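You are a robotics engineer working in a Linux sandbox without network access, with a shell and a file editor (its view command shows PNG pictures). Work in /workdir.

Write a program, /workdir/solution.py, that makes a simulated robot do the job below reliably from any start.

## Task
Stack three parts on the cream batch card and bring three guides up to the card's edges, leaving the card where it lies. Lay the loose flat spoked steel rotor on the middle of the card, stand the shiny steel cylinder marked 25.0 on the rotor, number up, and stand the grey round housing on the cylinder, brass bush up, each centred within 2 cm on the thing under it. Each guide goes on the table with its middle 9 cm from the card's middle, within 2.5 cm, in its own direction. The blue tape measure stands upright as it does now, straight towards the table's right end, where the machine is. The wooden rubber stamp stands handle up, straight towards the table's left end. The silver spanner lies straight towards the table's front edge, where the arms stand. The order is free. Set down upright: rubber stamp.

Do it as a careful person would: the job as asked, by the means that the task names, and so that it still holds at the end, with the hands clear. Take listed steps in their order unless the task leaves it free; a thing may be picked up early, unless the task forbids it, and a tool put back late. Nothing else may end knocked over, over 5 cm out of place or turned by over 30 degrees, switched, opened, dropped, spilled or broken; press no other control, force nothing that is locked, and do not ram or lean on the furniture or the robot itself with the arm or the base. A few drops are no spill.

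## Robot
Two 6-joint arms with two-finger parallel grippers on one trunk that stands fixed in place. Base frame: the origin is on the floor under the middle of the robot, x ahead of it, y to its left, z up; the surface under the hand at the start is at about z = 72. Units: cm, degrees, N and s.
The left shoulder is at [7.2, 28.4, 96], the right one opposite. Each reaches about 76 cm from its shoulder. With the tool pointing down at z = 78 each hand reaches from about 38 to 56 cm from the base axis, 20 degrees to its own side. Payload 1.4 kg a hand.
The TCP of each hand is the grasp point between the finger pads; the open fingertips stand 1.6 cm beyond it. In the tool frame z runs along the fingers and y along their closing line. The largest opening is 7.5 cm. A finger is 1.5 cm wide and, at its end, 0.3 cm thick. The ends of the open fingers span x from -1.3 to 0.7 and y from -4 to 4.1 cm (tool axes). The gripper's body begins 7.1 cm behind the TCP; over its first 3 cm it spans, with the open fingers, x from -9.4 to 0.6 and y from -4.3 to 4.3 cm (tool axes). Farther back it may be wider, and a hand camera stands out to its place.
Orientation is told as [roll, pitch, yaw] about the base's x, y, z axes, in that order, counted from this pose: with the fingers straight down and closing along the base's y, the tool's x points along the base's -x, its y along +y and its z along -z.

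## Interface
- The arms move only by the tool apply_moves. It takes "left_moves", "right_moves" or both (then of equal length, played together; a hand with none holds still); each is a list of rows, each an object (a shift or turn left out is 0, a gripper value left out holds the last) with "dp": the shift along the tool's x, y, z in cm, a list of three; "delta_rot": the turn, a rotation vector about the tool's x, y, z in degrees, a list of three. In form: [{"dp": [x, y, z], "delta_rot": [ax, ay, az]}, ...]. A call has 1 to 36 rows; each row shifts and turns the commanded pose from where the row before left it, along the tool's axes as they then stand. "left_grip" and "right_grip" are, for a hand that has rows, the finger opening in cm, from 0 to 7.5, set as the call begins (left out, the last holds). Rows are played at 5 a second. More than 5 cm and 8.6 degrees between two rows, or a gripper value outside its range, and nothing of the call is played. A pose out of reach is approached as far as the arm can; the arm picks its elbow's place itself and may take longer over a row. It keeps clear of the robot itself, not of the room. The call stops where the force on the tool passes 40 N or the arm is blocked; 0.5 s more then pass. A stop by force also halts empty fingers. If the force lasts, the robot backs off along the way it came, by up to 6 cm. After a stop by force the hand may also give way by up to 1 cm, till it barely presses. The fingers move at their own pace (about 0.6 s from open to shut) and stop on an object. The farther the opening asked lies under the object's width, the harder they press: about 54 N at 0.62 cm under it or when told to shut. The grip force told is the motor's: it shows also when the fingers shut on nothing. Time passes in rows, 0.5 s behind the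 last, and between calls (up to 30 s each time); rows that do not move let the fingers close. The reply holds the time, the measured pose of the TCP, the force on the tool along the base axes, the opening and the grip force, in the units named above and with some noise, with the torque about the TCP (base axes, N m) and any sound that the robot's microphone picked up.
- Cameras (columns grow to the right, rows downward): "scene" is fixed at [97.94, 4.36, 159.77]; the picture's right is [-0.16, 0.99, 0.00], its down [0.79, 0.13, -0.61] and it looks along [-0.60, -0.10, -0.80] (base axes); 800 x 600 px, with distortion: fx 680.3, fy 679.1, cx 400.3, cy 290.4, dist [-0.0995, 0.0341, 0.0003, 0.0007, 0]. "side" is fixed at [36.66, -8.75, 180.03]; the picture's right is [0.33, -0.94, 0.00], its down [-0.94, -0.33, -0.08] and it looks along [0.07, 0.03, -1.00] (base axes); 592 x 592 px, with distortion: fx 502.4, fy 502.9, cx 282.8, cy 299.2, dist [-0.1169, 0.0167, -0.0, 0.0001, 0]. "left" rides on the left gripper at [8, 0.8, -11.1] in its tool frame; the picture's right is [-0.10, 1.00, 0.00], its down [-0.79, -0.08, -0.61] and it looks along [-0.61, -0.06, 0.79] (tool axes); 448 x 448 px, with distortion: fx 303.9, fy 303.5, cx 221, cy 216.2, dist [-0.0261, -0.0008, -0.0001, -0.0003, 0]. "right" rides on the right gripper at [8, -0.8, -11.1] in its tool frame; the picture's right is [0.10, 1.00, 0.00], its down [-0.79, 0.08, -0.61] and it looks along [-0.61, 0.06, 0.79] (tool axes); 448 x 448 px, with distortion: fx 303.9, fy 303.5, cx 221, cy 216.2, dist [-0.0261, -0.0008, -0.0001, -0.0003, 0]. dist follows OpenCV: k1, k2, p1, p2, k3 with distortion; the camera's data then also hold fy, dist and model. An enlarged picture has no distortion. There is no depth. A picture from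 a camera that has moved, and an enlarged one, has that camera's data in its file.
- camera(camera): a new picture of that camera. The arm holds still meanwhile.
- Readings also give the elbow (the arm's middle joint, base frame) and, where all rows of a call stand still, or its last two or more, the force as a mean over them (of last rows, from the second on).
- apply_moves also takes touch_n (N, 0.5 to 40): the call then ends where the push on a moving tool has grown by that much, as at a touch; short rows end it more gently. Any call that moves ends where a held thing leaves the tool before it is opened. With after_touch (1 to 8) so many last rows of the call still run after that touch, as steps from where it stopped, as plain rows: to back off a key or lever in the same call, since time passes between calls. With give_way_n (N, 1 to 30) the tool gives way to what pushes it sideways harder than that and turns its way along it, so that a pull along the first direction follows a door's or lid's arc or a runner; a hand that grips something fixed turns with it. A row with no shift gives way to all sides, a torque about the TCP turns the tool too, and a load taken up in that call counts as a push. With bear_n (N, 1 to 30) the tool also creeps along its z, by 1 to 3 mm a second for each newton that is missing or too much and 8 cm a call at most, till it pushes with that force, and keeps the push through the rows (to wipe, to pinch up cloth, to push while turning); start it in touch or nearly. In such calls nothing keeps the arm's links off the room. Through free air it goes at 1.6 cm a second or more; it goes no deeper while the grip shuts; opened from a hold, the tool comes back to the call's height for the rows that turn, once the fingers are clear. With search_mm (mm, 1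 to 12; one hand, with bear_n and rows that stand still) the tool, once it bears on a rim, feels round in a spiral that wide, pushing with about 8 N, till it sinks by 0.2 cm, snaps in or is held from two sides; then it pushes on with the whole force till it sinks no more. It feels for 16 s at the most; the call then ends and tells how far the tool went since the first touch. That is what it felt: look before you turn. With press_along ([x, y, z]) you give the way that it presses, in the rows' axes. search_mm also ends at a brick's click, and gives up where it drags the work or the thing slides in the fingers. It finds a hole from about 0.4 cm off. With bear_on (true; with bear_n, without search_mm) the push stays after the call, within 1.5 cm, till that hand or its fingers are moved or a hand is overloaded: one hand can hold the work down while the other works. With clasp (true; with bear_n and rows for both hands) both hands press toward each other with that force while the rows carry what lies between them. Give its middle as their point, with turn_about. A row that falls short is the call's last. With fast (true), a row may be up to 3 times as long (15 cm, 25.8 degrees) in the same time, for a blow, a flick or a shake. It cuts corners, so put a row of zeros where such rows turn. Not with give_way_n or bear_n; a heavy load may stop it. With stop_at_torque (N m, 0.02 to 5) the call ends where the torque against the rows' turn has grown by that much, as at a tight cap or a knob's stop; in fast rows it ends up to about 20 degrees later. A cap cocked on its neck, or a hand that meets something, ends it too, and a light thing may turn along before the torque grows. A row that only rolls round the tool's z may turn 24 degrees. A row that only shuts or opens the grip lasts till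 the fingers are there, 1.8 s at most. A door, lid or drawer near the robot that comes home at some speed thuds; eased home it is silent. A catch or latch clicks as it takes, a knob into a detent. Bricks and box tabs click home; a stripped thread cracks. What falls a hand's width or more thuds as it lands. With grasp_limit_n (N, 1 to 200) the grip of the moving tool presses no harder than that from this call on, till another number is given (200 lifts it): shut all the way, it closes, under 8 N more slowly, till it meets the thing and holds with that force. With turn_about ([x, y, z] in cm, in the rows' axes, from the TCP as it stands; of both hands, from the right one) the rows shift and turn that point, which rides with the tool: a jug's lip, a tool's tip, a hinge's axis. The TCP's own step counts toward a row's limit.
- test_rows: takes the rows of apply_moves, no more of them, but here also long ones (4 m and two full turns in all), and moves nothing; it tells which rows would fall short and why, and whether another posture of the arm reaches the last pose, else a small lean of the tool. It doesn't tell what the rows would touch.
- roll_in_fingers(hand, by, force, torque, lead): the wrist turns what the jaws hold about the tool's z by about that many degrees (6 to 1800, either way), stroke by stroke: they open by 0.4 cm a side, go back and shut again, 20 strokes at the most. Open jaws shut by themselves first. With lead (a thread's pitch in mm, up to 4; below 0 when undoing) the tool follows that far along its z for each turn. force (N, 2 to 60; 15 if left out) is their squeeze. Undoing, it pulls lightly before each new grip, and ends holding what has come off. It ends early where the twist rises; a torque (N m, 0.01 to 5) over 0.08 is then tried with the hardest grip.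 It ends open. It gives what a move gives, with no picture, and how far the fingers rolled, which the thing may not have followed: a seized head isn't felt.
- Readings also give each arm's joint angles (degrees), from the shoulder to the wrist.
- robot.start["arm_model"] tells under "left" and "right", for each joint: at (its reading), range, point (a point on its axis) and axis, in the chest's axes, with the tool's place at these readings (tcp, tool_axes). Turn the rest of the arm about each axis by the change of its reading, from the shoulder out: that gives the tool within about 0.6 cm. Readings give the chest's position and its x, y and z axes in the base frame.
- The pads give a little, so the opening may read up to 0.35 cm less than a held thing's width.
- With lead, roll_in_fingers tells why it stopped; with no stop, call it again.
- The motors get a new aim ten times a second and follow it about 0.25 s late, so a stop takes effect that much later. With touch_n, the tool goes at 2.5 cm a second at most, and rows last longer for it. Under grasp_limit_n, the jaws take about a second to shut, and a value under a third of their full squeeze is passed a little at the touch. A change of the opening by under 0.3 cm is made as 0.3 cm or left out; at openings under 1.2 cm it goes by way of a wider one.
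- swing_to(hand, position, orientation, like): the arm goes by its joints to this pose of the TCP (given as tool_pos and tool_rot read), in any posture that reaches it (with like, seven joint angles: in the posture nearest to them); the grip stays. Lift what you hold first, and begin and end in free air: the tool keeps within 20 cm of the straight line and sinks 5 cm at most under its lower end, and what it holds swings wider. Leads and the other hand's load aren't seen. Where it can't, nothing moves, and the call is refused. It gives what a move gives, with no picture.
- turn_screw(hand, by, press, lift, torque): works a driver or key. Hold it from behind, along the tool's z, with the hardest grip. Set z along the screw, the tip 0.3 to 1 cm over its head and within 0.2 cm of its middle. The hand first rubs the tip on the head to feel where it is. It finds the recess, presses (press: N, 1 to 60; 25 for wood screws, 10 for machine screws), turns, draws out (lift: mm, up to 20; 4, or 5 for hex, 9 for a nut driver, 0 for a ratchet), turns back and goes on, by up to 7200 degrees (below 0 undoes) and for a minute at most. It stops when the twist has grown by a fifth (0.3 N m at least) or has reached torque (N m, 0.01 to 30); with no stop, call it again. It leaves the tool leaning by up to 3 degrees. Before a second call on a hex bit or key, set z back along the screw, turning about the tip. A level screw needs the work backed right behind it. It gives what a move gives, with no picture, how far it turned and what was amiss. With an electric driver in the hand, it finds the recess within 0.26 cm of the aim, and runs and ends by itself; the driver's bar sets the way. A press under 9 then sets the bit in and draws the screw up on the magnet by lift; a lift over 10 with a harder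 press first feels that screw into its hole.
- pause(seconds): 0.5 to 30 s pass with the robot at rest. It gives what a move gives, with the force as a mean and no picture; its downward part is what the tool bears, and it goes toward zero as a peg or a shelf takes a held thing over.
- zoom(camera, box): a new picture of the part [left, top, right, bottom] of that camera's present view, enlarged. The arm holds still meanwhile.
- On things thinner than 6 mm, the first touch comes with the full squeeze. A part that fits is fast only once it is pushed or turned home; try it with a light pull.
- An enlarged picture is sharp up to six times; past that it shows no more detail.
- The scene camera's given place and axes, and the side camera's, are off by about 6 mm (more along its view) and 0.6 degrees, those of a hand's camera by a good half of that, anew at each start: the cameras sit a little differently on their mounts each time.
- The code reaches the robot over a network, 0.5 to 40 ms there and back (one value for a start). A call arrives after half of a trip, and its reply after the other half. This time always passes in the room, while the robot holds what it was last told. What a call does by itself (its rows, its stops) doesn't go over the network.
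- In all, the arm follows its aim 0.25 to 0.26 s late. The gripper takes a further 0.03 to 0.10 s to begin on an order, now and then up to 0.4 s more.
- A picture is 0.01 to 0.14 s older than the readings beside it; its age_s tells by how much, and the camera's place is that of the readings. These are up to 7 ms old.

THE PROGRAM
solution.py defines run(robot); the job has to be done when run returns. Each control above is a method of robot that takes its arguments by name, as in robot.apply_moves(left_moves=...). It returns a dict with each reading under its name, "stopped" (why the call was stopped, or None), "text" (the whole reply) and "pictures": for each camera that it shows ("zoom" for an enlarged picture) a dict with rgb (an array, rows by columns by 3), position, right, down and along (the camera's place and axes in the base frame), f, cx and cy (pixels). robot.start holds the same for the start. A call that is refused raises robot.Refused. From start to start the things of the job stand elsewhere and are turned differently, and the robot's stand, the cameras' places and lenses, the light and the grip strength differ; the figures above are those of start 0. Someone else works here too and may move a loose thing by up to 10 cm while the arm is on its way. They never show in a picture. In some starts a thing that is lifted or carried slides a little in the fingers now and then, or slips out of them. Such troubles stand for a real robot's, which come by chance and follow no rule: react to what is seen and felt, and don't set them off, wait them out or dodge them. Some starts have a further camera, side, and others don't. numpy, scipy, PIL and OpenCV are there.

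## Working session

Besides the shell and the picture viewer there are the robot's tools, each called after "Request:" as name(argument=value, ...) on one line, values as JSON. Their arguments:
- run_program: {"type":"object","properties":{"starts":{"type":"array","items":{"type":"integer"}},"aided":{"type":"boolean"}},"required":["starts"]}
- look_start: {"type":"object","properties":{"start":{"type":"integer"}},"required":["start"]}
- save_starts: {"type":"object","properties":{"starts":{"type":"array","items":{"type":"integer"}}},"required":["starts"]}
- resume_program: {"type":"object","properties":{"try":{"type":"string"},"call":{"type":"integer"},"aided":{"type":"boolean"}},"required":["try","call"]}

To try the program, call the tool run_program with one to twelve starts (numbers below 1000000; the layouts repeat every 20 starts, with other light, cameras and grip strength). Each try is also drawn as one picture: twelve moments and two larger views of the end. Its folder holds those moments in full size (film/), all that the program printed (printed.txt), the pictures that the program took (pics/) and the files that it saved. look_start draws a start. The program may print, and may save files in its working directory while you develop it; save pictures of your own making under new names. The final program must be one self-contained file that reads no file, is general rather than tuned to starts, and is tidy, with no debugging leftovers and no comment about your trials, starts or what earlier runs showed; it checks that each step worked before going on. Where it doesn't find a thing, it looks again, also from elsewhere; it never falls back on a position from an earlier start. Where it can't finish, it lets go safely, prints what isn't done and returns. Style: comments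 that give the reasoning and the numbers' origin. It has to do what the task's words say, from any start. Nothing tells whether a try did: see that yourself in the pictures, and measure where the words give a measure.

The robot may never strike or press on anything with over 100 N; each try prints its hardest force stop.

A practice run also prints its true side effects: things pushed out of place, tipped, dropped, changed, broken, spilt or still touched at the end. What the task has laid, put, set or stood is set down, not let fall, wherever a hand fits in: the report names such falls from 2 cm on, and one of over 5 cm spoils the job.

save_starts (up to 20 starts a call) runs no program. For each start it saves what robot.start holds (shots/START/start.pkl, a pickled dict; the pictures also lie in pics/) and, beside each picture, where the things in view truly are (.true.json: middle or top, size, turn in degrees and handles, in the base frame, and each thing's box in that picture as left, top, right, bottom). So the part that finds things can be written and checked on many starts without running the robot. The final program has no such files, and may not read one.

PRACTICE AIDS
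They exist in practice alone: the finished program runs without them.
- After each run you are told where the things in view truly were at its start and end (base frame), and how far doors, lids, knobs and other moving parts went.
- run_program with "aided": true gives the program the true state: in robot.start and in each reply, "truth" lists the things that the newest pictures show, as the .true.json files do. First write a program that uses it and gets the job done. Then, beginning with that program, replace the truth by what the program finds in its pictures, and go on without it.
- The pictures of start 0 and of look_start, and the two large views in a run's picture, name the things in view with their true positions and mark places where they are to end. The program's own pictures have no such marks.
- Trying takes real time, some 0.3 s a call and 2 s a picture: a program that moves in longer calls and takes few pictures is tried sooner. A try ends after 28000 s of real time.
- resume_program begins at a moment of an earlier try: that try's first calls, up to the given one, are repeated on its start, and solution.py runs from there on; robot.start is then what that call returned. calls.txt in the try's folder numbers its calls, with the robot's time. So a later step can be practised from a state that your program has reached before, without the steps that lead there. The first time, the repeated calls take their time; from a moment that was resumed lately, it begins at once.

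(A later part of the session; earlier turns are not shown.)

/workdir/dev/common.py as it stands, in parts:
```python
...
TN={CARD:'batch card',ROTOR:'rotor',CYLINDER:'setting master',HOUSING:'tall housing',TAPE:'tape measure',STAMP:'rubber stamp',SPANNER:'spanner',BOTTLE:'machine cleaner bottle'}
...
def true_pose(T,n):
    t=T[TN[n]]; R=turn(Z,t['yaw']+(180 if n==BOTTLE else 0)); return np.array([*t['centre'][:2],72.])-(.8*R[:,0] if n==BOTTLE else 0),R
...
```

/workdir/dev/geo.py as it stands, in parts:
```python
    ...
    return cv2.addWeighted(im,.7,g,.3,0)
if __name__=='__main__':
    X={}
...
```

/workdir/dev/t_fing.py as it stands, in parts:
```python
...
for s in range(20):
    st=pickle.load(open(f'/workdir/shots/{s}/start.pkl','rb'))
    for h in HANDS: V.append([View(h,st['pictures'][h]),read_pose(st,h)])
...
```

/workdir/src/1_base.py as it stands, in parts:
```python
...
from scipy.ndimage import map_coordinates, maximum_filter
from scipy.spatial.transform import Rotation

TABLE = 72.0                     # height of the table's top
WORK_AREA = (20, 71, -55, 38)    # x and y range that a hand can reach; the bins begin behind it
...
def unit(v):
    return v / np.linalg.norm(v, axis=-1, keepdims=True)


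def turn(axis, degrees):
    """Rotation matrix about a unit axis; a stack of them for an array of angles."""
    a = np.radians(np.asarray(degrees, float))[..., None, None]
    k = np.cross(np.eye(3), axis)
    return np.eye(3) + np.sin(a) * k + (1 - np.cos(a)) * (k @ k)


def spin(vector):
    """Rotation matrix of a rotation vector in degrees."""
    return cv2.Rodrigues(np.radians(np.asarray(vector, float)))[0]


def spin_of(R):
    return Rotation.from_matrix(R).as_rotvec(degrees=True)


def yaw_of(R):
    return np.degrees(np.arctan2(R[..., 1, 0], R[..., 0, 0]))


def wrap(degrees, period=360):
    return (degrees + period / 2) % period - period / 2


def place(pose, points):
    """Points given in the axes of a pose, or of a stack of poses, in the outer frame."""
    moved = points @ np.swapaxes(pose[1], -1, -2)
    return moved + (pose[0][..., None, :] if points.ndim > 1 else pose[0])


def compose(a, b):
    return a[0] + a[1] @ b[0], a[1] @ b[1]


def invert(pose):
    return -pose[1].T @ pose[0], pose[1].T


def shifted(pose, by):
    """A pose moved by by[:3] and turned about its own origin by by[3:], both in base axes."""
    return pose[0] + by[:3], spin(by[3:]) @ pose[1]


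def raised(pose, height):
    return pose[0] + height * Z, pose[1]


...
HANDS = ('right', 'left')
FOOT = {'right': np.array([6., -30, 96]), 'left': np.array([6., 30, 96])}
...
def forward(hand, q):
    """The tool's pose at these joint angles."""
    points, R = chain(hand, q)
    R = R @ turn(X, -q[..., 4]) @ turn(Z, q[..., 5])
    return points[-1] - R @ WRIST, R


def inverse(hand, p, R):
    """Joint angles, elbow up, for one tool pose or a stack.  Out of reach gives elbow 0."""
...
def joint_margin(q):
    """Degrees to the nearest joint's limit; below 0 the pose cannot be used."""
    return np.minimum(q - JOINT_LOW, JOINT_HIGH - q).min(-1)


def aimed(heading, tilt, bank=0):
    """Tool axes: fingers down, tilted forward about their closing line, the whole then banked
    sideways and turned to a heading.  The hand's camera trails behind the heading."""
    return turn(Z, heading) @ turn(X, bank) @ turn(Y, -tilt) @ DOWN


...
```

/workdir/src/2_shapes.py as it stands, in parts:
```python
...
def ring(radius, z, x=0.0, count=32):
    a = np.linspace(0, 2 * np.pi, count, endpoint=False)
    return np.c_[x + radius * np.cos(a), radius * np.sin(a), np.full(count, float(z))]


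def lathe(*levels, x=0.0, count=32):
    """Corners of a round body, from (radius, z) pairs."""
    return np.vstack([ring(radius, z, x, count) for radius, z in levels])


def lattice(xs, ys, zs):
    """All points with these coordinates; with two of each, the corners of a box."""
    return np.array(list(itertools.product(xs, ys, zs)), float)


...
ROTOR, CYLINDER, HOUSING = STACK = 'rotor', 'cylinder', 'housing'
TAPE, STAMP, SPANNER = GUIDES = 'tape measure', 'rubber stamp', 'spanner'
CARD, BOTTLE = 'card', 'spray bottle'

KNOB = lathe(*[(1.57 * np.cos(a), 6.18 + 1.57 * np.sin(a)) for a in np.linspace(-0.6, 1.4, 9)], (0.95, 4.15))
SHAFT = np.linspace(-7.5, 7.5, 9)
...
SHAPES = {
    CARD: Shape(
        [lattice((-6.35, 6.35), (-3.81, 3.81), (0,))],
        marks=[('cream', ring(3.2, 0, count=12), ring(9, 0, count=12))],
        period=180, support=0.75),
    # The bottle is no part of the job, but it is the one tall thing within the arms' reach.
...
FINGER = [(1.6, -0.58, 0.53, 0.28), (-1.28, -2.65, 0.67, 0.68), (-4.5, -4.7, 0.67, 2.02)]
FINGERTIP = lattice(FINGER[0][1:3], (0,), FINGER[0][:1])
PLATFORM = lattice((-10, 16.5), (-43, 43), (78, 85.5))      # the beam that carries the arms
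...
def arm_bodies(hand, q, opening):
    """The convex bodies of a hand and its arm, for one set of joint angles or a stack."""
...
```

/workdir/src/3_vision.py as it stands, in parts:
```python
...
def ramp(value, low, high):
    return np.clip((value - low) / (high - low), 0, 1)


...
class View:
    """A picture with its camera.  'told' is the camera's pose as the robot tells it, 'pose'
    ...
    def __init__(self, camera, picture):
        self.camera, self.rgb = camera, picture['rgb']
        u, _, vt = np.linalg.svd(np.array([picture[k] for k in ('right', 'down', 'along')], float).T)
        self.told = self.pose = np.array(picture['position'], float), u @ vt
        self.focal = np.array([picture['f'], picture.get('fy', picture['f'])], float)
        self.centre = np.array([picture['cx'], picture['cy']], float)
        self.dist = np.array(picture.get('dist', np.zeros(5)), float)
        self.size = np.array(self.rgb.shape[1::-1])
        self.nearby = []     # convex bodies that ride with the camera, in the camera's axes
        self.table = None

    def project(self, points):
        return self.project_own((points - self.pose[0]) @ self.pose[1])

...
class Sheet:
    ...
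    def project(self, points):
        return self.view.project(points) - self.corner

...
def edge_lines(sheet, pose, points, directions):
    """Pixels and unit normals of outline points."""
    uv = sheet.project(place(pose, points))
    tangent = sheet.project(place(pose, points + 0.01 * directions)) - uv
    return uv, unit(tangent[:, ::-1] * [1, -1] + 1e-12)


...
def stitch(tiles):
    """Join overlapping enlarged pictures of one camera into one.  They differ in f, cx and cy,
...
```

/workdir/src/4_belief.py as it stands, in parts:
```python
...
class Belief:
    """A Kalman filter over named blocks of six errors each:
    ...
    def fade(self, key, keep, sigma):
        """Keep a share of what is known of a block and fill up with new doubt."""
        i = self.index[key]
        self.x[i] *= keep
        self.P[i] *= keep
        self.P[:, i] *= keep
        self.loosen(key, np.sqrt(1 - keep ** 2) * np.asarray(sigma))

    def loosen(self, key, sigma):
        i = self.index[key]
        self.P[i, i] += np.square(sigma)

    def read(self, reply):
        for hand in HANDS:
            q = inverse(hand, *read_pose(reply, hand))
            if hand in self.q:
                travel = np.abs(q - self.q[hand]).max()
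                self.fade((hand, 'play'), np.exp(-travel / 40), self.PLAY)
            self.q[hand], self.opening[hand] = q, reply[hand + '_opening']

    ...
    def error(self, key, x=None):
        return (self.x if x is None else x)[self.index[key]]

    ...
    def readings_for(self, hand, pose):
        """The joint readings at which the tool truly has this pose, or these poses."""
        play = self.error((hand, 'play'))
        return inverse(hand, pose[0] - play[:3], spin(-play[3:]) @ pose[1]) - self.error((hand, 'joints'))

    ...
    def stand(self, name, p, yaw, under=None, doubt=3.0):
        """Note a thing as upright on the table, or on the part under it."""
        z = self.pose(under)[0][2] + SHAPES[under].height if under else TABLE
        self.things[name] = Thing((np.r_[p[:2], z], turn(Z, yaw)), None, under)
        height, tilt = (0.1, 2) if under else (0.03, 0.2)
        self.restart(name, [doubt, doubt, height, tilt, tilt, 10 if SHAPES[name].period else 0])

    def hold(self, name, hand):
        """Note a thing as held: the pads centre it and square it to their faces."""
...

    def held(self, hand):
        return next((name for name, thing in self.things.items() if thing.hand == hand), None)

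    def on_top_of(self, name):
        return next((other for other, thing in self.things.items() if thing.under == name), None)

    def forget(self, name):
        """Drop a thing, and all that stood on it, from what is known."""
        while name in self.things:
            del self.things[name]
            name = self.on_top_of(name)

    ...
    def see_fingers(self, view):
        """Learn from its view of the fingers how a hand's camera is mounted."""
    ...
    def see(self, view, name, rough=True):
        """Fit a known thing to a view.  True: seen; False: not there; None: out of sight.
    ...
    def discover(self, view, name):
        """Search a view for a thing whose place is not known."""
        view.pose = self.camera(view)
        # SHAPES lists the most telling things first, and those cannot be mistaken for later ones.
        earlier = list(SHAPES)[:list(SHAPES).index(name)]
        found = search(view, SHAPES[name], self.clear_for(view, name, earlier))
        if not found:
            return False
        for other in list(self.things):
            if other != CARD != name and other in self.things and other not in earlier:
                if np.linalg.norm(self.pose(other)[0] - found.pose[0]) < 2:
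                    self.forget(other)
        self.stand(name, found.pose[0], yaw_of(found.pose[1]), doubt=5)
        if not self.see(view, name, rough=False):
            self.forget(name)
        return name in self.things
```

```bash
cd /workdir; python3 - <<'E'
s=open('/workdir/src/1_base.py').read()
s=s.replace("return v / np.linalg.norm(v, axis=-1, keepdims=True)","return v / (np.linalg.norm(v, axis=-1, keepdims=True) + 1e-12)")
s=s.replace("from scipy.spatial.transform import Rotation","from scipy.spatial.transform import Rotation, Slerp")
open('/workdir/src/1_base.py','w').write(s)
s=open('/workdir/src/3_vision.py').read()
s=s.replace("[1, -1] + 1e-12)","[1, -1])")
open('/workdir/src/3_vision.py','w').write(s)
s=open('/workdir/src/4_belief.py').read()
s=s.replace('''    def held(self, hand):''','''    def allow_slip(self, name, amount):
        """A held thing may have slid along the pads, and turned about where they pinch it."""
        p, R = self.things[name].pose
        lever = np.radians(np.cross(Y, -R[:, 2] * (GRIPS[name].tip + GRIPS[name].depth)))
        ways = amount * np.array([np.r_[0.5 * X, 0, 0, 0], np.r_[0.5 * Z, 0, 0, 0], 6 * np.r_[lever, Y]])
        self.P[np.ix_(self.index[name], self.index[name])] += ways.T @ ways

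    def allow_nudge(self, name, cm):
        """A standing thing may have been shifted, and turned to match."""
        shape = SHAPES[name]
        self.loosen(name, [cm, cm, 0, 0, 0, np.degrees(cm / shape.radius) / 2 if shape.period else 0])

    def doubt(self, name):
        return np.sqrt(np.diag(self.P)[self.index[name][:3]].max())

    def held(self, hand):''').replace("        p, R = self.things[name].pose\n        lever","        R = self.things[name].pose[1]\n        lever")
s=s.replace('''        for other in list(self.things):
            if other != CARD != name and other in self.things and other not in earlier:
                if np.linalg.norm(self.pose(other)[0] - found.pose[0]) < 2:
                    self.forget(other)
        self.stand(name, found.pose[0], yaw_of(found.pose[1]), doubt=5)
''','''        p, under = found.pose[0], None
        for other in list(self.things):
            if other in self.things and other not in earlier and CARD not in (name, other):
                if np.linalg.norm(self.pose(other)[0] - p) < 2:
                    self.forget(other)
        # A part that lies in line with the top of the one it belongs on stands on it.
        if UNDER.get(name) in self.things:
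            top = self.pose(UNDER[name])[0] + SHAPES[UNDER[name]].height * Z
            ray = p - view.pose[0]
            there = p + ray * (top[2] - p[2]) / ray[2]
            if np.linalg.norm(there - top) < 2.5:
                p, under = there, UNDER[name]
        self.stand(name, p, yaw_of(found.pose[1]), under, doubt=5)
''')
s=s.replace("        if not self.see(view, name, rough=False):\n","        if not self.see(view, name, rough=False):\n")
open('/workdir/src/4_belief.py','w').write(s)
s=open('/workdir/src/2_shapes.py').read()
s=s.replace("CARD, BOTTLE = 'card', 'spray bottle'\n","CARD, BOTTLE = 'card', 'spray bottle'\nUNDER = {CYLINDER: ROTOR, HOUSING: CYLINDER}\n")
open('/workdir/src/2_shapes.py','w').write(s)
E
cat > src/5_plan.py <<'E'


# ---------------------------------------------------------------- planning

# width: between the pads; opening: while the fingers pass it; tip: the fingertips' height over
# the thing's foot; depth: from the tips to the middle of the pinch; lengthwise: the fingers
# have to close square to the thing's length.
Grip = namedtuple('Grip', 'width opening tip depth lengthwise')
GRIPS = {
    ROTOR: Grip(5.4, 7.5, 0.12, 0.3, False),        # its rim is 0.85 high
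    CYLINDER: Grip(4.8, 7.0, 0.35, 1.0, False),
    HOUSING: Grip(4.8, 7.0, 0.35, 0.9, False),
    TAPE: Grip(3.2, 6.0, 2.4, 1.9, True),
    STAMP: Grip(3.1, 5.6, 4.4, 1.8, False),         # by the knob, so it hangs upright
    SPANNER: Grip(1.3, 3.6, 0.03, 0.3, True),       # its shaft lies from 0.25 to 0.6 high
}
# Each guide's offset from the card's middle, its yaw along the card's edge, and how far it may
# be turned from that before a corner would come to lie on the card.
BESIDE = {TAPE: (-9 * Y, 0, 18), STAMP: (9 * Y, 0, 25), SPANNER: (-9 * X, 90, 15)}

# Where a thing is to stand: yaw is None if any will do, under is None on the table or card.
Spot = namedtuple('Spot', 'p yaw slack under')
Plan = namedtuple('Plan', 'cost hand heading tilt')
NO_PLAN = Plan(np.inf, None, 0, 0)
DIRECTIONS = np.vstack([Z] + [ring(np.cos(a), np.sin(a), count=24) for a in np.radians([-30, 0, 20, 40, 60, 75])])
HOVER = 6.0      # the first look is taken from this far back along the fingers


def goal_of(belief, name):
    if name in UNDER:
        return Spot(belief.pose(UNDER[name])[0] + SHAPES[UNDER[name]].height * Z, None, 0, UNDER[name])
    offset, yaw, slack = BESIDE.get(name, (0, None, 0))
    return Spot(belief.pose(CARD)[0] + offset, yaw, slack, None)


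def yaw_cost(spot, yaw):
    if spot.yaw is None:
        return np.zeros(np.shape(yaw))
    off = np.abs(wrap(yaw - spot.yaw, 180))
    return np.where(off <= spot.slack, 2 * (off / spot.slack) ** 2, np.inf)


def grasp_pose(name, foot, R):
    """The tool's pose, or poses, with these axes that grip a thing standing at 'foot'."""
    grip = GRIPS[name]
    # The pinch lies on the blade's middle line, moved towards the corner that a tilt puts lowest.
    pinch = [-0.3 * grip.depth, 0, FINGER[0][0] - grip.depth] - 0.4 * R[..., 2, :1] * X
    p = foot - (R @ pinch[..., None])[..., 0]
    p[..., 2] = foot[2] + grip.tip - (R[..., 2, :] @ FINGERTIP.T).min(-1)
    return p, R


def over(name, pose):
    """From a grasp straight up, till the fingertips are 1.5 cm over the thing."""
    return raised(pose, SHAPES[name].height - GRIPS[name].tip + 1.5)


def hover(name, pose):
    p, R = over(name, pose)
    return p - HOVER * R[..., 2], R


def sample(way, step):
    """Poses along straight legs through the given ones.  They lie at most 'step' cm apart, 2.5
    degrees counting as 1 cm, and closer towards both ends, which eases the start and stop."""
    points, turns = np.array([p for p, _ in way]), Rotation.from_matrix([R for _, R in way])
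    legs = np.maximum(np.linalg.norm(np.diff(points, axis=0), axis=1),
                      np.degrees((turns[1:] * turns[:-1].inv()).magnitude()) / 2.5)
    marks = np.r_[0, np.cumsum(legs + 1e-6)]
    count = int(marks[-1] / step) + 3
    pace = np.cumsum(np.minimum(np.minimum(np.arange(count) + 1, count - np.arange(count)), 3))
    along = np.minimum(pace / pace[-1] * marks[-1], marks[-1])
    return np.stack([np.interp(along, marks, c) for c in points.T], 1), Slerp(marks, turns)(along).as_matrix()


class Room:
    """What one hand has to keep clear of.  Each body is kept as how far it reaches in a fixed
    set of directions; a gap along any of them is a lower bound of the true distance."""

    def __init__(self, belief, hand, without=()):
        self.belief, self.hand = belief, hand
        standing = [name for name, thing in belief.things.items() if not thing.hand]
        places = np.array([belief.pose(name)[0] for name in standing] + [[0, 0, 0]])
        # The bins (16 cm high) and the machine stand beyond all things and beyond the work area.
        back, right = max(places[:, 0].max() + 9, WORK_AREA[1] + 1), min(places[:, 1].min() - 13, -53)
        fixed = [PLATFORM, lattice((back, 200), (-200, 200), (0, TABLE + 17)),
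                 lattice((-200, 200), (-200, right), (0, 300))]
        other = HANDS[1 - HANDS.index(hand)]
        padded = [(body, 0.5) for body in fixed] + [(body, 2) for body in belief.arm(other)]
        padded += [(body, 1.2 if name == BOTTLE else 0) for name in standing
                   if name != CARD and name not in without for body in belief.bodies(name)]
        self.reach = np.array([(body @ DIRECTIONS.T).max(0) + pad for body, pad in padded], np.float32)

    def gap(self, body):
        low = (body @ DIRECTIONS.T).min(-2).astype(np.float32)
        return (low[..., None, :] - self.reach).max(-1).min(-1)

    def check(self, poses, opening, load=()):
        """For each tool pose the joints' margin, and the gap around the arm and its load."""
        margin = joint_margin(self.belief.readings_for(self.hand, poses))
        gap, reached = np.full(margin.shape, -9.0), margin > -5
        poses = poses[0][reached], poses[1][reached]
        bodies = arm_bodies(self.hand, inverse(self.hand, *poses), opening)
        gaps = [self.gap(body) for body in bodies + [place(poses, body) for body in load]]
        gaps += [body[..., 2].min(-1) - TABLE for body in bodies[4:]]      # only the blades may go low
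        gap[reached] = np.min(gaps, 0)
        return margin, gap

    def cost(self, poses, opening):
        """Poses cost more near a joint's limit or an obstacle, and cannot be used at either."""
        margin, gap = self.check(poses, opening)
        cost = 3 * ramp(-margin, -20, 0) ** 2 + 6 * ramp(-gap, -3, -0.5) ** 2
        return np.where((margin > 0) & (gap > 0.5), cost, np.inf)


def parts_under(belief, spot):
    names = [spot.under]
    while names[-1]:
        names.append(belief.things[names[-1]].under)
    return names


def plan_transfer(belief, name, start, yaw, spot, hands=HANDS):
    """The best way to grip a thing at 'start' so that it can also be set down on 'spot'.  The
    tilt is the same at both, which keeps the thing upright; far places need up to 45 degrees."""
    grip, best = GRIPS[name], NO_PLAN
    tilts, headings = np.arange(-20., 51, 5), np.arange(-120., 121, 7.5)
    banks = np.array([0., -8, 8, -16, 16] if name == SPANNER else [0.])      # a flat thing may land on an edge
    first = wrap(yaw + np.array([0, 180])) if grip.lengthwise else headings
    body = place((spot.p, turn(Z, spot.yaw or 0)), SHAPES[name].corners)
    for hand in hands:
        def costs(room, p, heading, R):
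            pose = grasp_pose(name, p, R)
            aside = wrap(heading - yaw_of((p - FOOT[hand])[:, None]))
            return (np.max([room.cost(pose, grip.opening), room.cost(over(name, pose), grip.opening)], 0)
                    + (0 if grip.lengthwise else (aside / 60) ** 2))

        room = Room(belief, hand, [name, *parts_under(belief, spot)])
        if room.gap(body) < 0.8:
            break
        heading, tilt, bank = np.meshgrid(headings, tilts, banks, indexing='ij')
        put = (costs(room, spot.p, heading, aimed(heading, tilt, bank)) + (bank / 10) ** 2).min(2)
        if np.isinf(put).all():
            continue
        room = Room(belief, hand, [name, *parts_under(belief, Spot(start, None, 0, belief.things[name].under))])
        heading, tilt = np.meshgrid(first, tilts, indexing='ij')
        R = aimed(heading, tilt)
        take = costs(room, start, heading, R) + 0.3 * room.cost(hover(name, grasp_pose(name, start, R)), 7.5)
        turned = yaw_cost(spot, yaw + headings - first[:, None])
        total = take + (put + turned[:, :, None]).min(1) + ((tilts - 8) / 25) ** 2
        i, j = np.unravel_index(total.argmin(), total.shape)
        if total[i, j] < best.cost:
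            best = Plan(total[i, j], hand, first[i], tilts[j])
    return best


def put_pose(belief, name, spot, yaw, bank):
    """The tool's pose, or poses, that stand the held thing on a spot."""
    R = turn(Z, yaw) @ turn(X, bank)
    p = spot.p - Z * (R[..., 2, :] @ SHAPES[name].corners.T).min(-1)[..., None] * (np.abs(bank) > 0)[..., None]
    tool = invert(shifted(belief.things[name].pose, belief.error(name)))
    return p + R @ tool[0], R @ tool[1]


def plan_put(belief, name, spot):
    """The best yaw and bank to set the held thing down with, as it now lies in the hand."""
    hand = belief.things[name].hand
    room = Room(belief, hand, parts_under(belief, spot))
    yaw, bank = np.meshgrid(np.arange(-180., 180, 3), [0., -8, 8, -16, 16] if name == SPANNER else [0.])
    pose = put_pose(belief, name, spot, yaw, bank)
    aside = wrap(yaw_of(-pose[1]) - yaw_of((spot.p - FOOT[hand])[:, None]))
    cost = (np.max([room.cost(pose, GRIPS[name].opening), room.cost(over(name, pose), GRIPS[name].opening)], 0)
            + (0 if GRIPS[name].lengthwise else (aside / 60) ** 2) + yaw_cost(spot, yaw) + (bank / 10) ** 2)
    cost[room.gap(place((spot.p, turn(Z, yaw)), SHAPES[name].corners)) < 0.5] = np.inf
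    best = np.unravel_index(cost.argmin(), cost.shape)
    return None if np.isinf(cost[best]) else (yaw[best], bank[best])


def on_table(ground, p, beyond):
    """Whether p lies within the hull of the places where things have stood, or little beyond."""
    return cv2.pointPolygonTest(cv2.convexHull(np.float32(ground)[:, :2].copy()), tuple(p[:2]), True) > -beyond


def spare_spots(belief, name, ground, near):
    """Free places on the table to set a thing aside on, those close to 'near' first."""
    room = Room(belief, HANDS[0], [name])
    taken = [belief.pose(CARD)[0] + offset for offset in (0, *(b[0] for b in BESIDE.values()))]
    x0, x1, y0, y1 = WORK_AREA
    spots = []
    for p in sorted(lattice(np.arange(x0, x1, 2.), np.arange(y0, y1, 2.), (TABLE,)),
                    key=lambda p: np.linalg.norm(p - near)):
        if (on_table(ground, p, -1) and all(np.linalg.norm(p - spot.p) > 5 for spot in spots)
                and np.linalg.norm(p - taken, axis=1).min() > SHAPES[name].radius + 4.5
                and room.gap(p + lathe(*[(SHAPES[name].radius, z) for z in (0, SHAPES[name].height)])) > 2.5):
            spots.append(Spot(p, None, 0, None))
    return spots


def plan_route(belief, hand, goal, opening, ground):
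    """Waypoints to a goal: up, across by way of one point, and down.  A load is kept low and
    over the table, so that it has not far to fall should it slip."""
    room, start, name = Room(belief, hand), belief.tool(hand), belief.held(hand)
    load = [place(invert(start), body) for body in belief.bodies(name)] if name else []
    ends = room.check((np.array([start[0], goal[0]]), np.array([start[1], goal[1]])), opening, load)
    across = goal[0] - start[0]
    sideways, half_turned = unit(np.cross(Z, across)), spin(spin_of(goal[1] @ start[1].T) / 2) @ start[1]
    options = []
    for rise, aside, level in itertools.product((0, 2, 4, 7, 10, 14, 18), range(-24, 25, 4), (True, False)):
        ups = rise + level * np.maximum([across[2], -across[2]], 0)
        via = start[0] + across / 2 + aside * sideways + ups.mean() * Z
        if aside == 0 or not name or on_table(ground, via, 3):
            way = [start, raised(start, ups[0]), (via, half_turned), raised(goal, ups[1]), goal]
            length = sum(np.linalg.norm(b[0] - a[0]) for a, b in zip(way, way[1:]))
            options.append((0.05 * length + (0.5 * rise if name else 0) + 0.01 * abs(aside), way))
    best = np.inf, None
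    for cost, way in sorted(options, key=lambda option: option[0]):
        if cost > best[0]:
            break
        margin, gap = room.check(sample(way, 2), opening, load)
        if margin.min() > min(0, ends[0].min() - 1) and gap.min() > min(1, ends[1].min() - 0.2):
            best = min(best, (cost + 2 * (ramp(-gap, -3, 0) ** 2).sum(), way), key=lambda option: option[0])
    return best[1]
E
cat > src/6_job.py <<'E'


# ---------------------------------------------------------------- moving

class Setback(Exception):
    """A step did not go as it should; the job takes stock and tries again."""


class Arm:
    """Moves one hand to true poses.  Friction holds each joint back by a dead band, so the
    command is kept that far ahead of each joint, on the side that it is moving to."""

    # Four fifths of the measured bands: to fall short is mended by a second move.
    LEAD = 0.8 * np.array([0.18, 0.9, 0.5, 0.35, 0.28, 0.3])

    def __init__(self, robot, belief, hand):
        self.robot, self.belief, self.hand = robot, belief, hand
        self.forget_command()

    def forget_command(self):
        """At the start and after a stop, the command stands where the hand is."""
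        self.command, self.side = self.belief.q[self.hand], np.zeros(6)

    def play(self, rows, opening=None):
        arguments = {self.hand + '_moves': rows}
        if opening is not None:
            arguments[self.hand + '_grip'] = opening
        reply = self.robot.apply_moves(**arguments)
        self.belief.read(reply)
        name = self.belief.held(self.hand)
        if reply['stopped']:
            self.forget_command()
        if name and self.belief.opening[self.hand] < GRIPS[name].width - 0.9:
            self.belief.forget(name)
            raise Setback(f'the {name} has slipped out of the fingers')
        if reply['stopped']:
            raise Setback(f'the {self.hand} arm was stopped: {reply["stopped"]}')

    def grip(self, opening):
        self.play([{}] * 4, opening)

    def move(self, way, step=1.0, opening=None):
        """Go along straight legs through these poses, 'step' cm a row."""
        q = self.belief.q[self.hand]
        offset, rows = self.command - q - self.LEAD * self.side, []
        aims = self.belief.readings_for(self.hand, sample([self.belief.tool(self.hand), *way], step))
        if joint_margin(aims).min() < min(-6, joint_margin(q) - 1):
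            raise Setback(f'the {self.hand} hand cannot reach where it has to go')
        for aim in aims:
            self.side = np.clip(self.side + (aim - q) / 0.1, -1, 1)
            command = aim + offset + self.LEAD * self.side
            p, R = compose(invert(forward(self.hand, self.command)), forward(self.hand, command))
            rows.append({'dp': p.tolist(), 'delta_rot': spin_of(R).tolist()})
            q, self.command = aim, command
        rows.append({})       # a still row, so that the next picture finds the hand at rest
        for i in range(0, len(rows), 36):
            self.play(rows[i:i + 36], opening)

    def miss(self, pose):
        return np.linalg.norm(self.belief.tool(self.hand)[0] - pose[0])

    def settle(self, pose, within):
        """Go to a pose nearby and mend what friction leaves of the way."""
        for _ in range(3):
            if self.miss(pose) > within:
                self.move([pose], 0.7)
                if self.miss(pose) > 1.5:
                    raise Setback(f'something holds the {self.hand} hand back')

    def lower_till_touch(self):
        """Go down in steps till the hand no longer follows.  The arm gives 3 to 4 N a cm, so
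        the step that is not followed presses with about 1 N."""
        for _ in range(8):
            before = self.belief.tool(self.hand)
            self.move([raised(before, -0.3)], 0.3)
            if before[0][2] - self.belief.tool(self.hand)[0][2] < 0.12:
                return
        raise Setback('the held thing meets nothing to stand on')


# ---------------------------------------------------------------- the job

# Parked, the hands are over the beam's ends, out of the cameras' and each other's way.
PARK = {'right': (np.array([24., -35, 98]), aimed(-12, 15)), 'left': (np.array([21., 43, 98]), aimed(40, 15))}
# Lookouts for the hands' cameras (y, heading, tilt), high enough to clear anything on the table.
LOOKOUTS = {'right': [(-30, 0, 0), (-14, 15, 15), (-32, -10, 25)], 'left': [(22, -5, 25), (10, -20, 0)]}
# Nearer than this to its goal a thing counts as in place: about half of what the task allows,
# and for the cylinder well within the rotor's raised hub, which alone carries it.
IN_PLACE = {ROTOR: 1.0, CYLINDER: 0.6, HOUSING: 0.9, TAPE: 1.3, STAMP: 1.3, SPANNER: 1.3}


class Job:
    def __init__(self, robot):
        self.robot, self.belief = robot, Belief()
        self.belief.read(robot.start)
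        self.arms = {hand: Arm(robot, self.belief, hand) for hand in HANDS}
        self.fixed = [camera for camera in ('scene', 'side') if camera in robot.start['pictures']]
        self.mounted = set()      # hands whose camera has been squared with their fingers
        self.ground = []          # places where things have stood, so there is table
        self.lost = set()         # things that no search has found

    # ---- looking

    def snap(self, camera, box=None):
        if box is None:
            reply = self.robot.camera(camera=camera)
        else:
            reply = self.robot.zoom(camera=camera, box=[int(n) for n in box])
        self.belief.read(reply)
        return reply['pictures'][camera if box is None else 'zoom']

    def enlarged(self, camera, points):
        """A fixed camera's view of some points, enlarged at least twice; None if out of sight."""
        whole = View(camera, self.robot.start['pictures'][camera])
        uv = whole.project(points)
        low, high = np.clip(uv.min(0), 0, whole.size), np.clip(uv.max(0), 0, whole.size)
        if (high - low).min() < 40:
            return None
        counts = np.ceil((high - low) / (0.45 * whole.size)).astype(int)
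        size = (high - low + 30 * (counts - 1)) / counts          # tiles overlap by 30 pixels
        corners = [low + (size - 30) * cell for cell in np.ndindex(*counts)]
        return self.belief.view(camera, stitch([self.snap(camera, [*c, *(c + size)]) for c in corners]))

    def look(self, hand, first=None):
        """Fit all things near a hand to its picture; what was seen of each."""
        belief = self.belief
        view = belief.view(hand, self.snap(hand))
        if hand not in self.mounted and not belief.held(hand) and belief.see_fingers(view):
            self.mounted.add(hand)
            view = belief.view(hand, view.picture)
        distance = {name: np.linalg.norm(belief.pose(name)[0] - view.pose[0]) for name in belief.things}
        names = sorted(distance, key=lambda name: (name != first, distance[name]))
        return {name: belief.see(view, name) for name in names if distance[name] < 45 and name != BOTTLE}

    def look_from_afar(self, names):
        """Fit these things to the fixed cameras' pictures, till one of them has seen each."""
        seen = dict.fromkeys(names)
        for camera in self.fixed:
            left = [name for name in names if not seen[name]]
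            if left:
                room = np.vstack([place(self.belief.pose(name), SHAPES[name].box) for name in left])
                view = self.enlarged(camera, np.vstack([room + d for d in lattice((-5, 5), (-5, 5), (0,))]))
                for name in left if view else ():
                    result = self.belief.see(view, name)
                    seen[name] = seen[name] if result is None else result
        return seen

    def wide_views(self):
        """Views of the whole table, at rising cost: as the arms stand, with them parked, and
        from the hands' lookouts."""
        x0, x1, y0, y1 = WORK_AREA
        area = lattice(np.linspace(x0 - 3, x1 + 5, 5), np.linspace(y0 - 3, y1 + 3, 5), (TABLE, TABLE + 23))
        if not all(self.parked(hand) for hand in HANDS):
            yield self.enlarged(self.fixed[0], area)
            self.park(*HANDS)
        for camera in self.fixed:
            yield self.enlarged(camera, area)
        for hand in HANDS:
            for y, heading, tilt in LOOKOUTS[hand]:
                self.travel(hand, (np.array([32., y, 99]), aimed(heading, tilt)), 7.5)
                self.look(hand)
                yield self.belief.view(hand, self.snap(hand))
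            self.park(hand)

    def find(self, names):
        """Search for these things till all are found or no view is left."""
        for view in filter(None, self.wide_views()):
            for name in SHAPES:
                if name in names and name not in self.belief.things and self.belief.discover(view, name):
                    self.ground.append(self.belief.pose(name)[0])
            if all(name in self.belief.things for name in names):
                return
        self.lost |= set(names) - set(self.belief.things)

    # ---- getting about

    def travel(self, hand, goal, opening=None):
        belief = self.belief
        way = plan_route(belief, hand, goal, max(opening or 0, belief.opening[hand]), self.ground)
        if way is None:
            raise Setback(f'there is no clear way for the {hand} hand')
        self.arms[hand].move(way[1:], 2 if belief.held(hand) else 3, opening)

    def parked(self, hand):
        return self.arms[hand].miss(PARK[hand]) < 4

    def park(self, *hands):
        for hand in hands:
            if not self.parked(hand):
                self.travel(hand, PARK[hand])

    # ---- one thing from here to there

    def sight(self, hand, name, nudge):
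        """Make sure with the hand's camera that a standing thing is where it is thought to be."""
        self.belief.allow_nudge(name, nudge)
        if not self.look(hand, name).get(name):
            self.belief.forget(name)
            raise Setback(f'the {name} is not where it was')

    def pick_up(self, name, spot, plan):
        belief, hand, arm, grip = self.belief, plan.hand, self.arms[plan.hand], GRIPS[name]

        def grasp():
            p, R = belief.pose(name)
            square = wrap(yaw_of(R) - plan.heading, 180) if grip.lengthwise else 0
            return grasp_pose(name, p, aimed(plan.heading + square, plan.tilt))

        self.park(*(other for other in HANDS if other != hand))
        self.travel(hand, hover(name, grasp()), 7.5)
        # The fixed cameras go first: unlike the hand's, they cannot take a thing that somebody
        # has moved for an error of the arm.
        belief.allow_nudge(name, 0.3)
        if self.look_from_afar([name])[name] is False:
            belief.forget(name)
            raise Setback(f'the {name} is not where it was')
        self.sight(hand, name, 0.12 * SHAPES[name].radius)
        p, R = belief.pose(name)
        plan = plan_transfer(belief, name, p, yaw_of(R), spot or goal_of(belief, name), [hand])
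        if plan is NO_PLAN:
            raise Setback(f'seen from near, the {name} cannot be taken this way')
        self.travel(hand, over(name, grasp()), grip.opening)
        self.sight(hand, name, 0.2)
        arm.settle(over(name, grasp()), 0.25)
        arm.settle(raised(grasp(), 0.4), 0.4)
        belief.allow_nudge(name, 0.1)
        self.look(hand, name)
        arm.settle(grasp(), 0.12)
        arm.grip(0)
        if abs(belief.opening[hand] - grip.width) > 0.6:
            arm.grip(grip.opening)
            belief.forget(name)
            raise Setback(f'the fingers have missed the {name}')
        belief.hold(name, hand)
        arm.move([raised(belief.tool(hand), 2.2)], 0.7)

    def look_at_load(self, hand, name, slip):
        self.belief.allow_slip(name, slip)
        self.look(hand, name)
        if self.belief.doubt(name) > 0.35:
            self.look_from_afar([name])

    def put_down(self, name, spot):
        belief, hand = self.belief, self.belief.things[name].hand
        arm, grip = self.arms[hand], GRIPS[name]

        def target():
            return spot or goal_of(belief, name)

        self.look_at_load(hand, name, 0.7)
        turned = plan_put(belief, name, target())
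        if turned is None:
            raise Setback(f'the {name} cannot be set down in its place')
        self.travel(hand, raised(put_pose(belief, name, target(), *turned), 2.2))
        for slip, height, within in ((1, 1.5, 0.3), (0.3, 0.6, 0.15), (0.2, 0.15, 0.12)):
            self.look_at_load(hand, name, slip)
            arm.settle(raised(put_pose(belief, name, target(), *turned), height), within)
        arm.lower_till_touch()
        p, R = belief.pose(name)
        belief.stand(name, p, yaw_of(R), target().under, doubt=0.6)
        arm.grip(min(grip.width + 1.2, 7.5))
        belief.fade((hand, 'play'), 0.7, belief.PLAY)
        arm.move([over(name, belief.tool(hand))], 0.7)
        arm.move([raised(belief.tool(hand), 2)], 1, 7.5)
        self.sight(hand, name, 0)

    # ---- what to do next

    def offset(self, name):
        """How far a thing is from its goal; infinite if that or the thing's footing is amiss."""
        things = self.belief.things
        under = UNDER.get(name)
        if name not in things or CARD not in things or things[name].hand or things[name].under != under:
            return np.inf
        return np.linalg.norm((self.belief.pose(name)[0] - goal_of(self.belief, name).p)[:2])

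    def in_place(self, name):
        return self.offset(name) < IN_PLACE[name] and (name not in UNDER or self.in_place(UNDER[name]))

    def next_step(self):
        """The thing to move next, a spare spot for it or None for its goal, and the plan."""
        belief, options = self.belief, []
        waiting = [name for name in STACK if not self.in_place(name)][:1]
        waiting += [name for name in GUIDES if not self.in_place(name)]
        waiting = [name for name in waiting if name in belief.things and CARD in belief.things]
        for name in waiting:
            if belief.on_top_of(name):
                continue
            p, R = belief.pose(name)
            plan = plan_transfer(belief, name, p, yaw_of(R), goal_of(belief, name))
            if plan.cost < 8:
                return name, None, plan
            options.append((plan.cost, name, None, plan))
        # No easy way is left.  A stop on the way allows another tilt or hand, and frees a place.
        for name in waiting:
            goal, top = goal_of(belief, name), name
            while belief.on_top_of(top):
                top = belief.on_top_of(top)
            p, R = belief.pose(top)
            for spot in spare_spots(belief, top, self.ground, (p + goal.p) / 2)[:6]:
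                plan = plan_transfer(belief, top, p, yaw_of(R), spot)
                if plan is not NO_PLAN:
                    onward = plan_transfer(belief, top, spot.p, yaw_of(R), goal).cost if top == name else 0
                    options.append((5 + plan.cost + min(onward, 50), top, spot, plan))
        cost, *step = min(options, key=lambda option: option[0], default=(np.inf,))
        return step if cost < np.inf else None

    def recover(self):
        """After a setback: set down what is held, and bring the hands up."""
        belief = self.belief
        for hand, arm in self.arms.items():
            if not self.parked(hand) and belief.tool(hand)[0][2] < TABLE + 11:
                arm.move([raised(belief.tool(hand), 1.5 if belief.held(hand) else 7)])
            name = belief.held(hand)
            if name:
                spots = spare_spots(belief, name, self.ground, belief.pose(name)[0])
                self.put_down(name, next((s for s in [None] * bool(plan_put(belief, name, goal_of(belief, name)))
                                          + [s for s in spots[:12] if plan_put(belief, name, s)]), None))

    def confirmed(self):
        """Park the hands and see whether all that is thought to be in place still is."""
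        self.park(*HANDS)
        names = [name for name in STACK + GUIDES if self.in_place(name) and not self.belief.on_top_of(name)]
        for name in names:
            self.belief.allow_nudge(name, 0.3)
        seen = self.look_from_afar([CARD] * bool(names) + names)
        for name in names:
            if seen[name] is False:
                self.belief.forget(name)
        return all(self.in_place(name) for name in names)

    def run(self):
        belief, troubled = self.belief, False
        for hand in HANDS:
            if belief.see_fingers(belief.view(hand, self.robot.start['pictures'][hand])):
                self.mounted.add(hand)
        for _ in range(30):        # six moves are needed; the rest is for setbacks
            try:
                if troubled:
                    self.recover()
                    troubled = False
                if not belief.things:
                    self.park(*HANDS)
                missing = set(SHAPES) - set(belief.things) - self.lost
                if missing:
                    self.find(missing)
                step = self.next_step()
                if step:
                    name, spot, plan = step
                    self.pick_up(name, spot, plan)
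                    self.put_down(name, spot)
                elif self.confirmed():
                    break
            except (Setback, self.robot.Refused) as setback:
                print('Setback:', setback)
                troubled = True
        undone = [name for name in STACK + GUIDES if not self.in_place(name)]
        print('Not in place: ' + ', '.join(undone) if undone else 'All six things are in place.')


def run(robot):
    Job(robot).run()
E
sed -i "s/        self.camera, self.rgb = camera, picture\['rgb'\]/        self.camera, self.picture, self.rgb = camera, picture, picture['rgb']/" src/3_vision.py
cd dev; cat > t_plan.py <<'E'
from common import *
import json,glob,sys
class Rb: pass
def truth(s):
    st=pickle.load(open(f'/workdir/shots/{s}/start.pkl','rb')); T={}
    for f in glob.glob(f'/workdir/shots/{s}/pics/*.true.json'):
        d=json.load(open(f)); d=d if isinstance(d,list) else d.get('things',d.get('truth'))
        for t in d:
            if t['name'] not in T or t['centre'][0]<T[t['name']]['centre'][0]: T[t['name']]=t
    return st,T
def sim(s,seed=None):
    st,T=truth(s); rb=Rb(); rb.start=st; J=Job(rb); B=J.belief; out=[]; rng=np.random.default_rng(seed)
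    def go(h,pose,o):
        way=plan_route(B,h,pose,o,J.ground)
        if way is None: out.append('NOROUTE')
        elif B.held(h):
            up=max(w[0][2] for w in way)-max(way[0][0][2],way[-1][0][2])
            if up>.1: out.append('^%.0f'%up)
        B.q[h]=inverse(h,*pose); B.opening[h]=o
    for h in HANDS: go(h,PARK[h],7.5)
    if TN[BOTTLE] not in T: T[TN[BOTTLE]]=dict(centre=[66.5,28.8,0],yaw=-150)
    for n in SHAPES: p,R=true_pose(T,n); B.stand(n,p,yaw_of(R)); J.ground.append(p)
    if seed is not None:
        for n in rng.permutation(STACK+GUIDES)[:3]:
            for k in range(50):
                p=B.pose(n)[0]+np.r_[rng.uniform(-8,8,2),0]; y=yaw_of(B.pose(n)[1])+rng.uniform(-25,25)
                if on_table(J.ground,p,2) and Room(B,'left',[n]).gap(place((p,turn(Z,y)),SHAPES[n].corners))>2 and np.linalg.norm(p-B.pose(CARD)[0])>9: B.stand(n,p,y); break
    for k in range(12):
        step=J.next_step()
        if not step: break
        n,spot,pl=step; h=pl.hand
        for o in HANDS:
            if o!=h and not J.parked(o): go(o,PARK[o],7.5)
        g=grasp_pose(n,B.pose(n)[0],aimed(pl.heading,pl.tilt)); go(h,hover(n,g),7.5); go(h,over(n,g),GRIPS[n].opening); B.q[h]=inverse(h,*g); B.hold(n,h); B.q[h]=inverse(h,*raised(g,2.2))
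        tg=spot or goal_of(B,n); tu=plan_put(B,n,tg)
        if tu is None: out.append('NOPUT '+n); break
        pp=put_pose(B,n,tg,*tu); out.append('%s%s:%s%d/%d>%d%s c%.0f'%(n[:3],'(relay)' if spot else '',h[0],pl.tilt,pl.heading,yaw_of(-pp[1]),'b%d'%tu[1] if tu[1] else '',pl.cost)); go(h,raised(pp,2.2),GRIPS[n].width)
        B.stand(n,tg.p,tu[0],tg.under); B.q[h]=inverse(h,*raised(over(n,pp),2)); B.opening[h]=7.5
    for h in HANDS: go(h,PARK[h],7.5)
    return ' '.join(out)+('' if all(J.in_place(n) for n in STACK+GUIDES) else ' FAIL')
if __name__=='__main__':
  for s in range(int(sys.argv[1]),int(sys.argv[2])):
    t0=time.time(); print(s,sim(s%20,s if s>=20 else None),'%.0fs'%(time.time()-t0),flush=True)
E
python3 t_plan.py 0 10 > o1.txt 2>&1 & python3 t_plan.py 10 20 > o2.txt 2>&1; wait; cat o1.txt o2.txt
```

```text
Traceback (most recent call last):
  File "/workdir/dev/t_plan.py", line 43, in <module>
    t0=time.time(); print(s,sim(s%20,s if s>=20 else None),'%.0fs'%(time.time()-t0),flush=True)
                            ~~~^^^^^^^^^^^^^^^^^^^^^^^^^^^
  File "/workdir/dev/t_plan.py", line 12, in sim
    st,T=truth(s); rb=Rb(); rb.start=st; J=Job(rb); B=J.belief; out=[]; rng=np.random.default_rng(seed)
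         ~~~~~^^^
  File "/workdir/dev/t_plan.py", line 9, in truth
    if t['name'] not in T or t['centre'][0]<T[t['name']]['centre'][0]: T[t['name']]=t
                             ~^^^^^^^^^^
KeyError: 'centre'
Traceback (most recent call last):
  File "/workdir/dev/t_plan.py", line 43, in <module>
    t0=time.time(); print(s,sim(s%20,s if s>=20 else None),'%.0fs'%(time.time()-t0),flush=True)
                            ~~~^^^^^^^^^^^^^^^^^^^^^^^^^^^
  File "/workdir/dev/t_plan.py", line 12, in sim
    st,T=truth(s); rb=Rb(); rb.start=st; J=Job(rb); B=J.belief; out=[]; rng=np.random.default_rng(seed)
         ~~~~~^^^
  File "/workdir/dev/t_plan.py", line 9, in truth
    if t['name'] not in T or t['centre'][0]<T[t['name']]['centre'][0]: T[t['name']]=t
                             ~^^^^^^^^^^
KeyError: 'centre'
```

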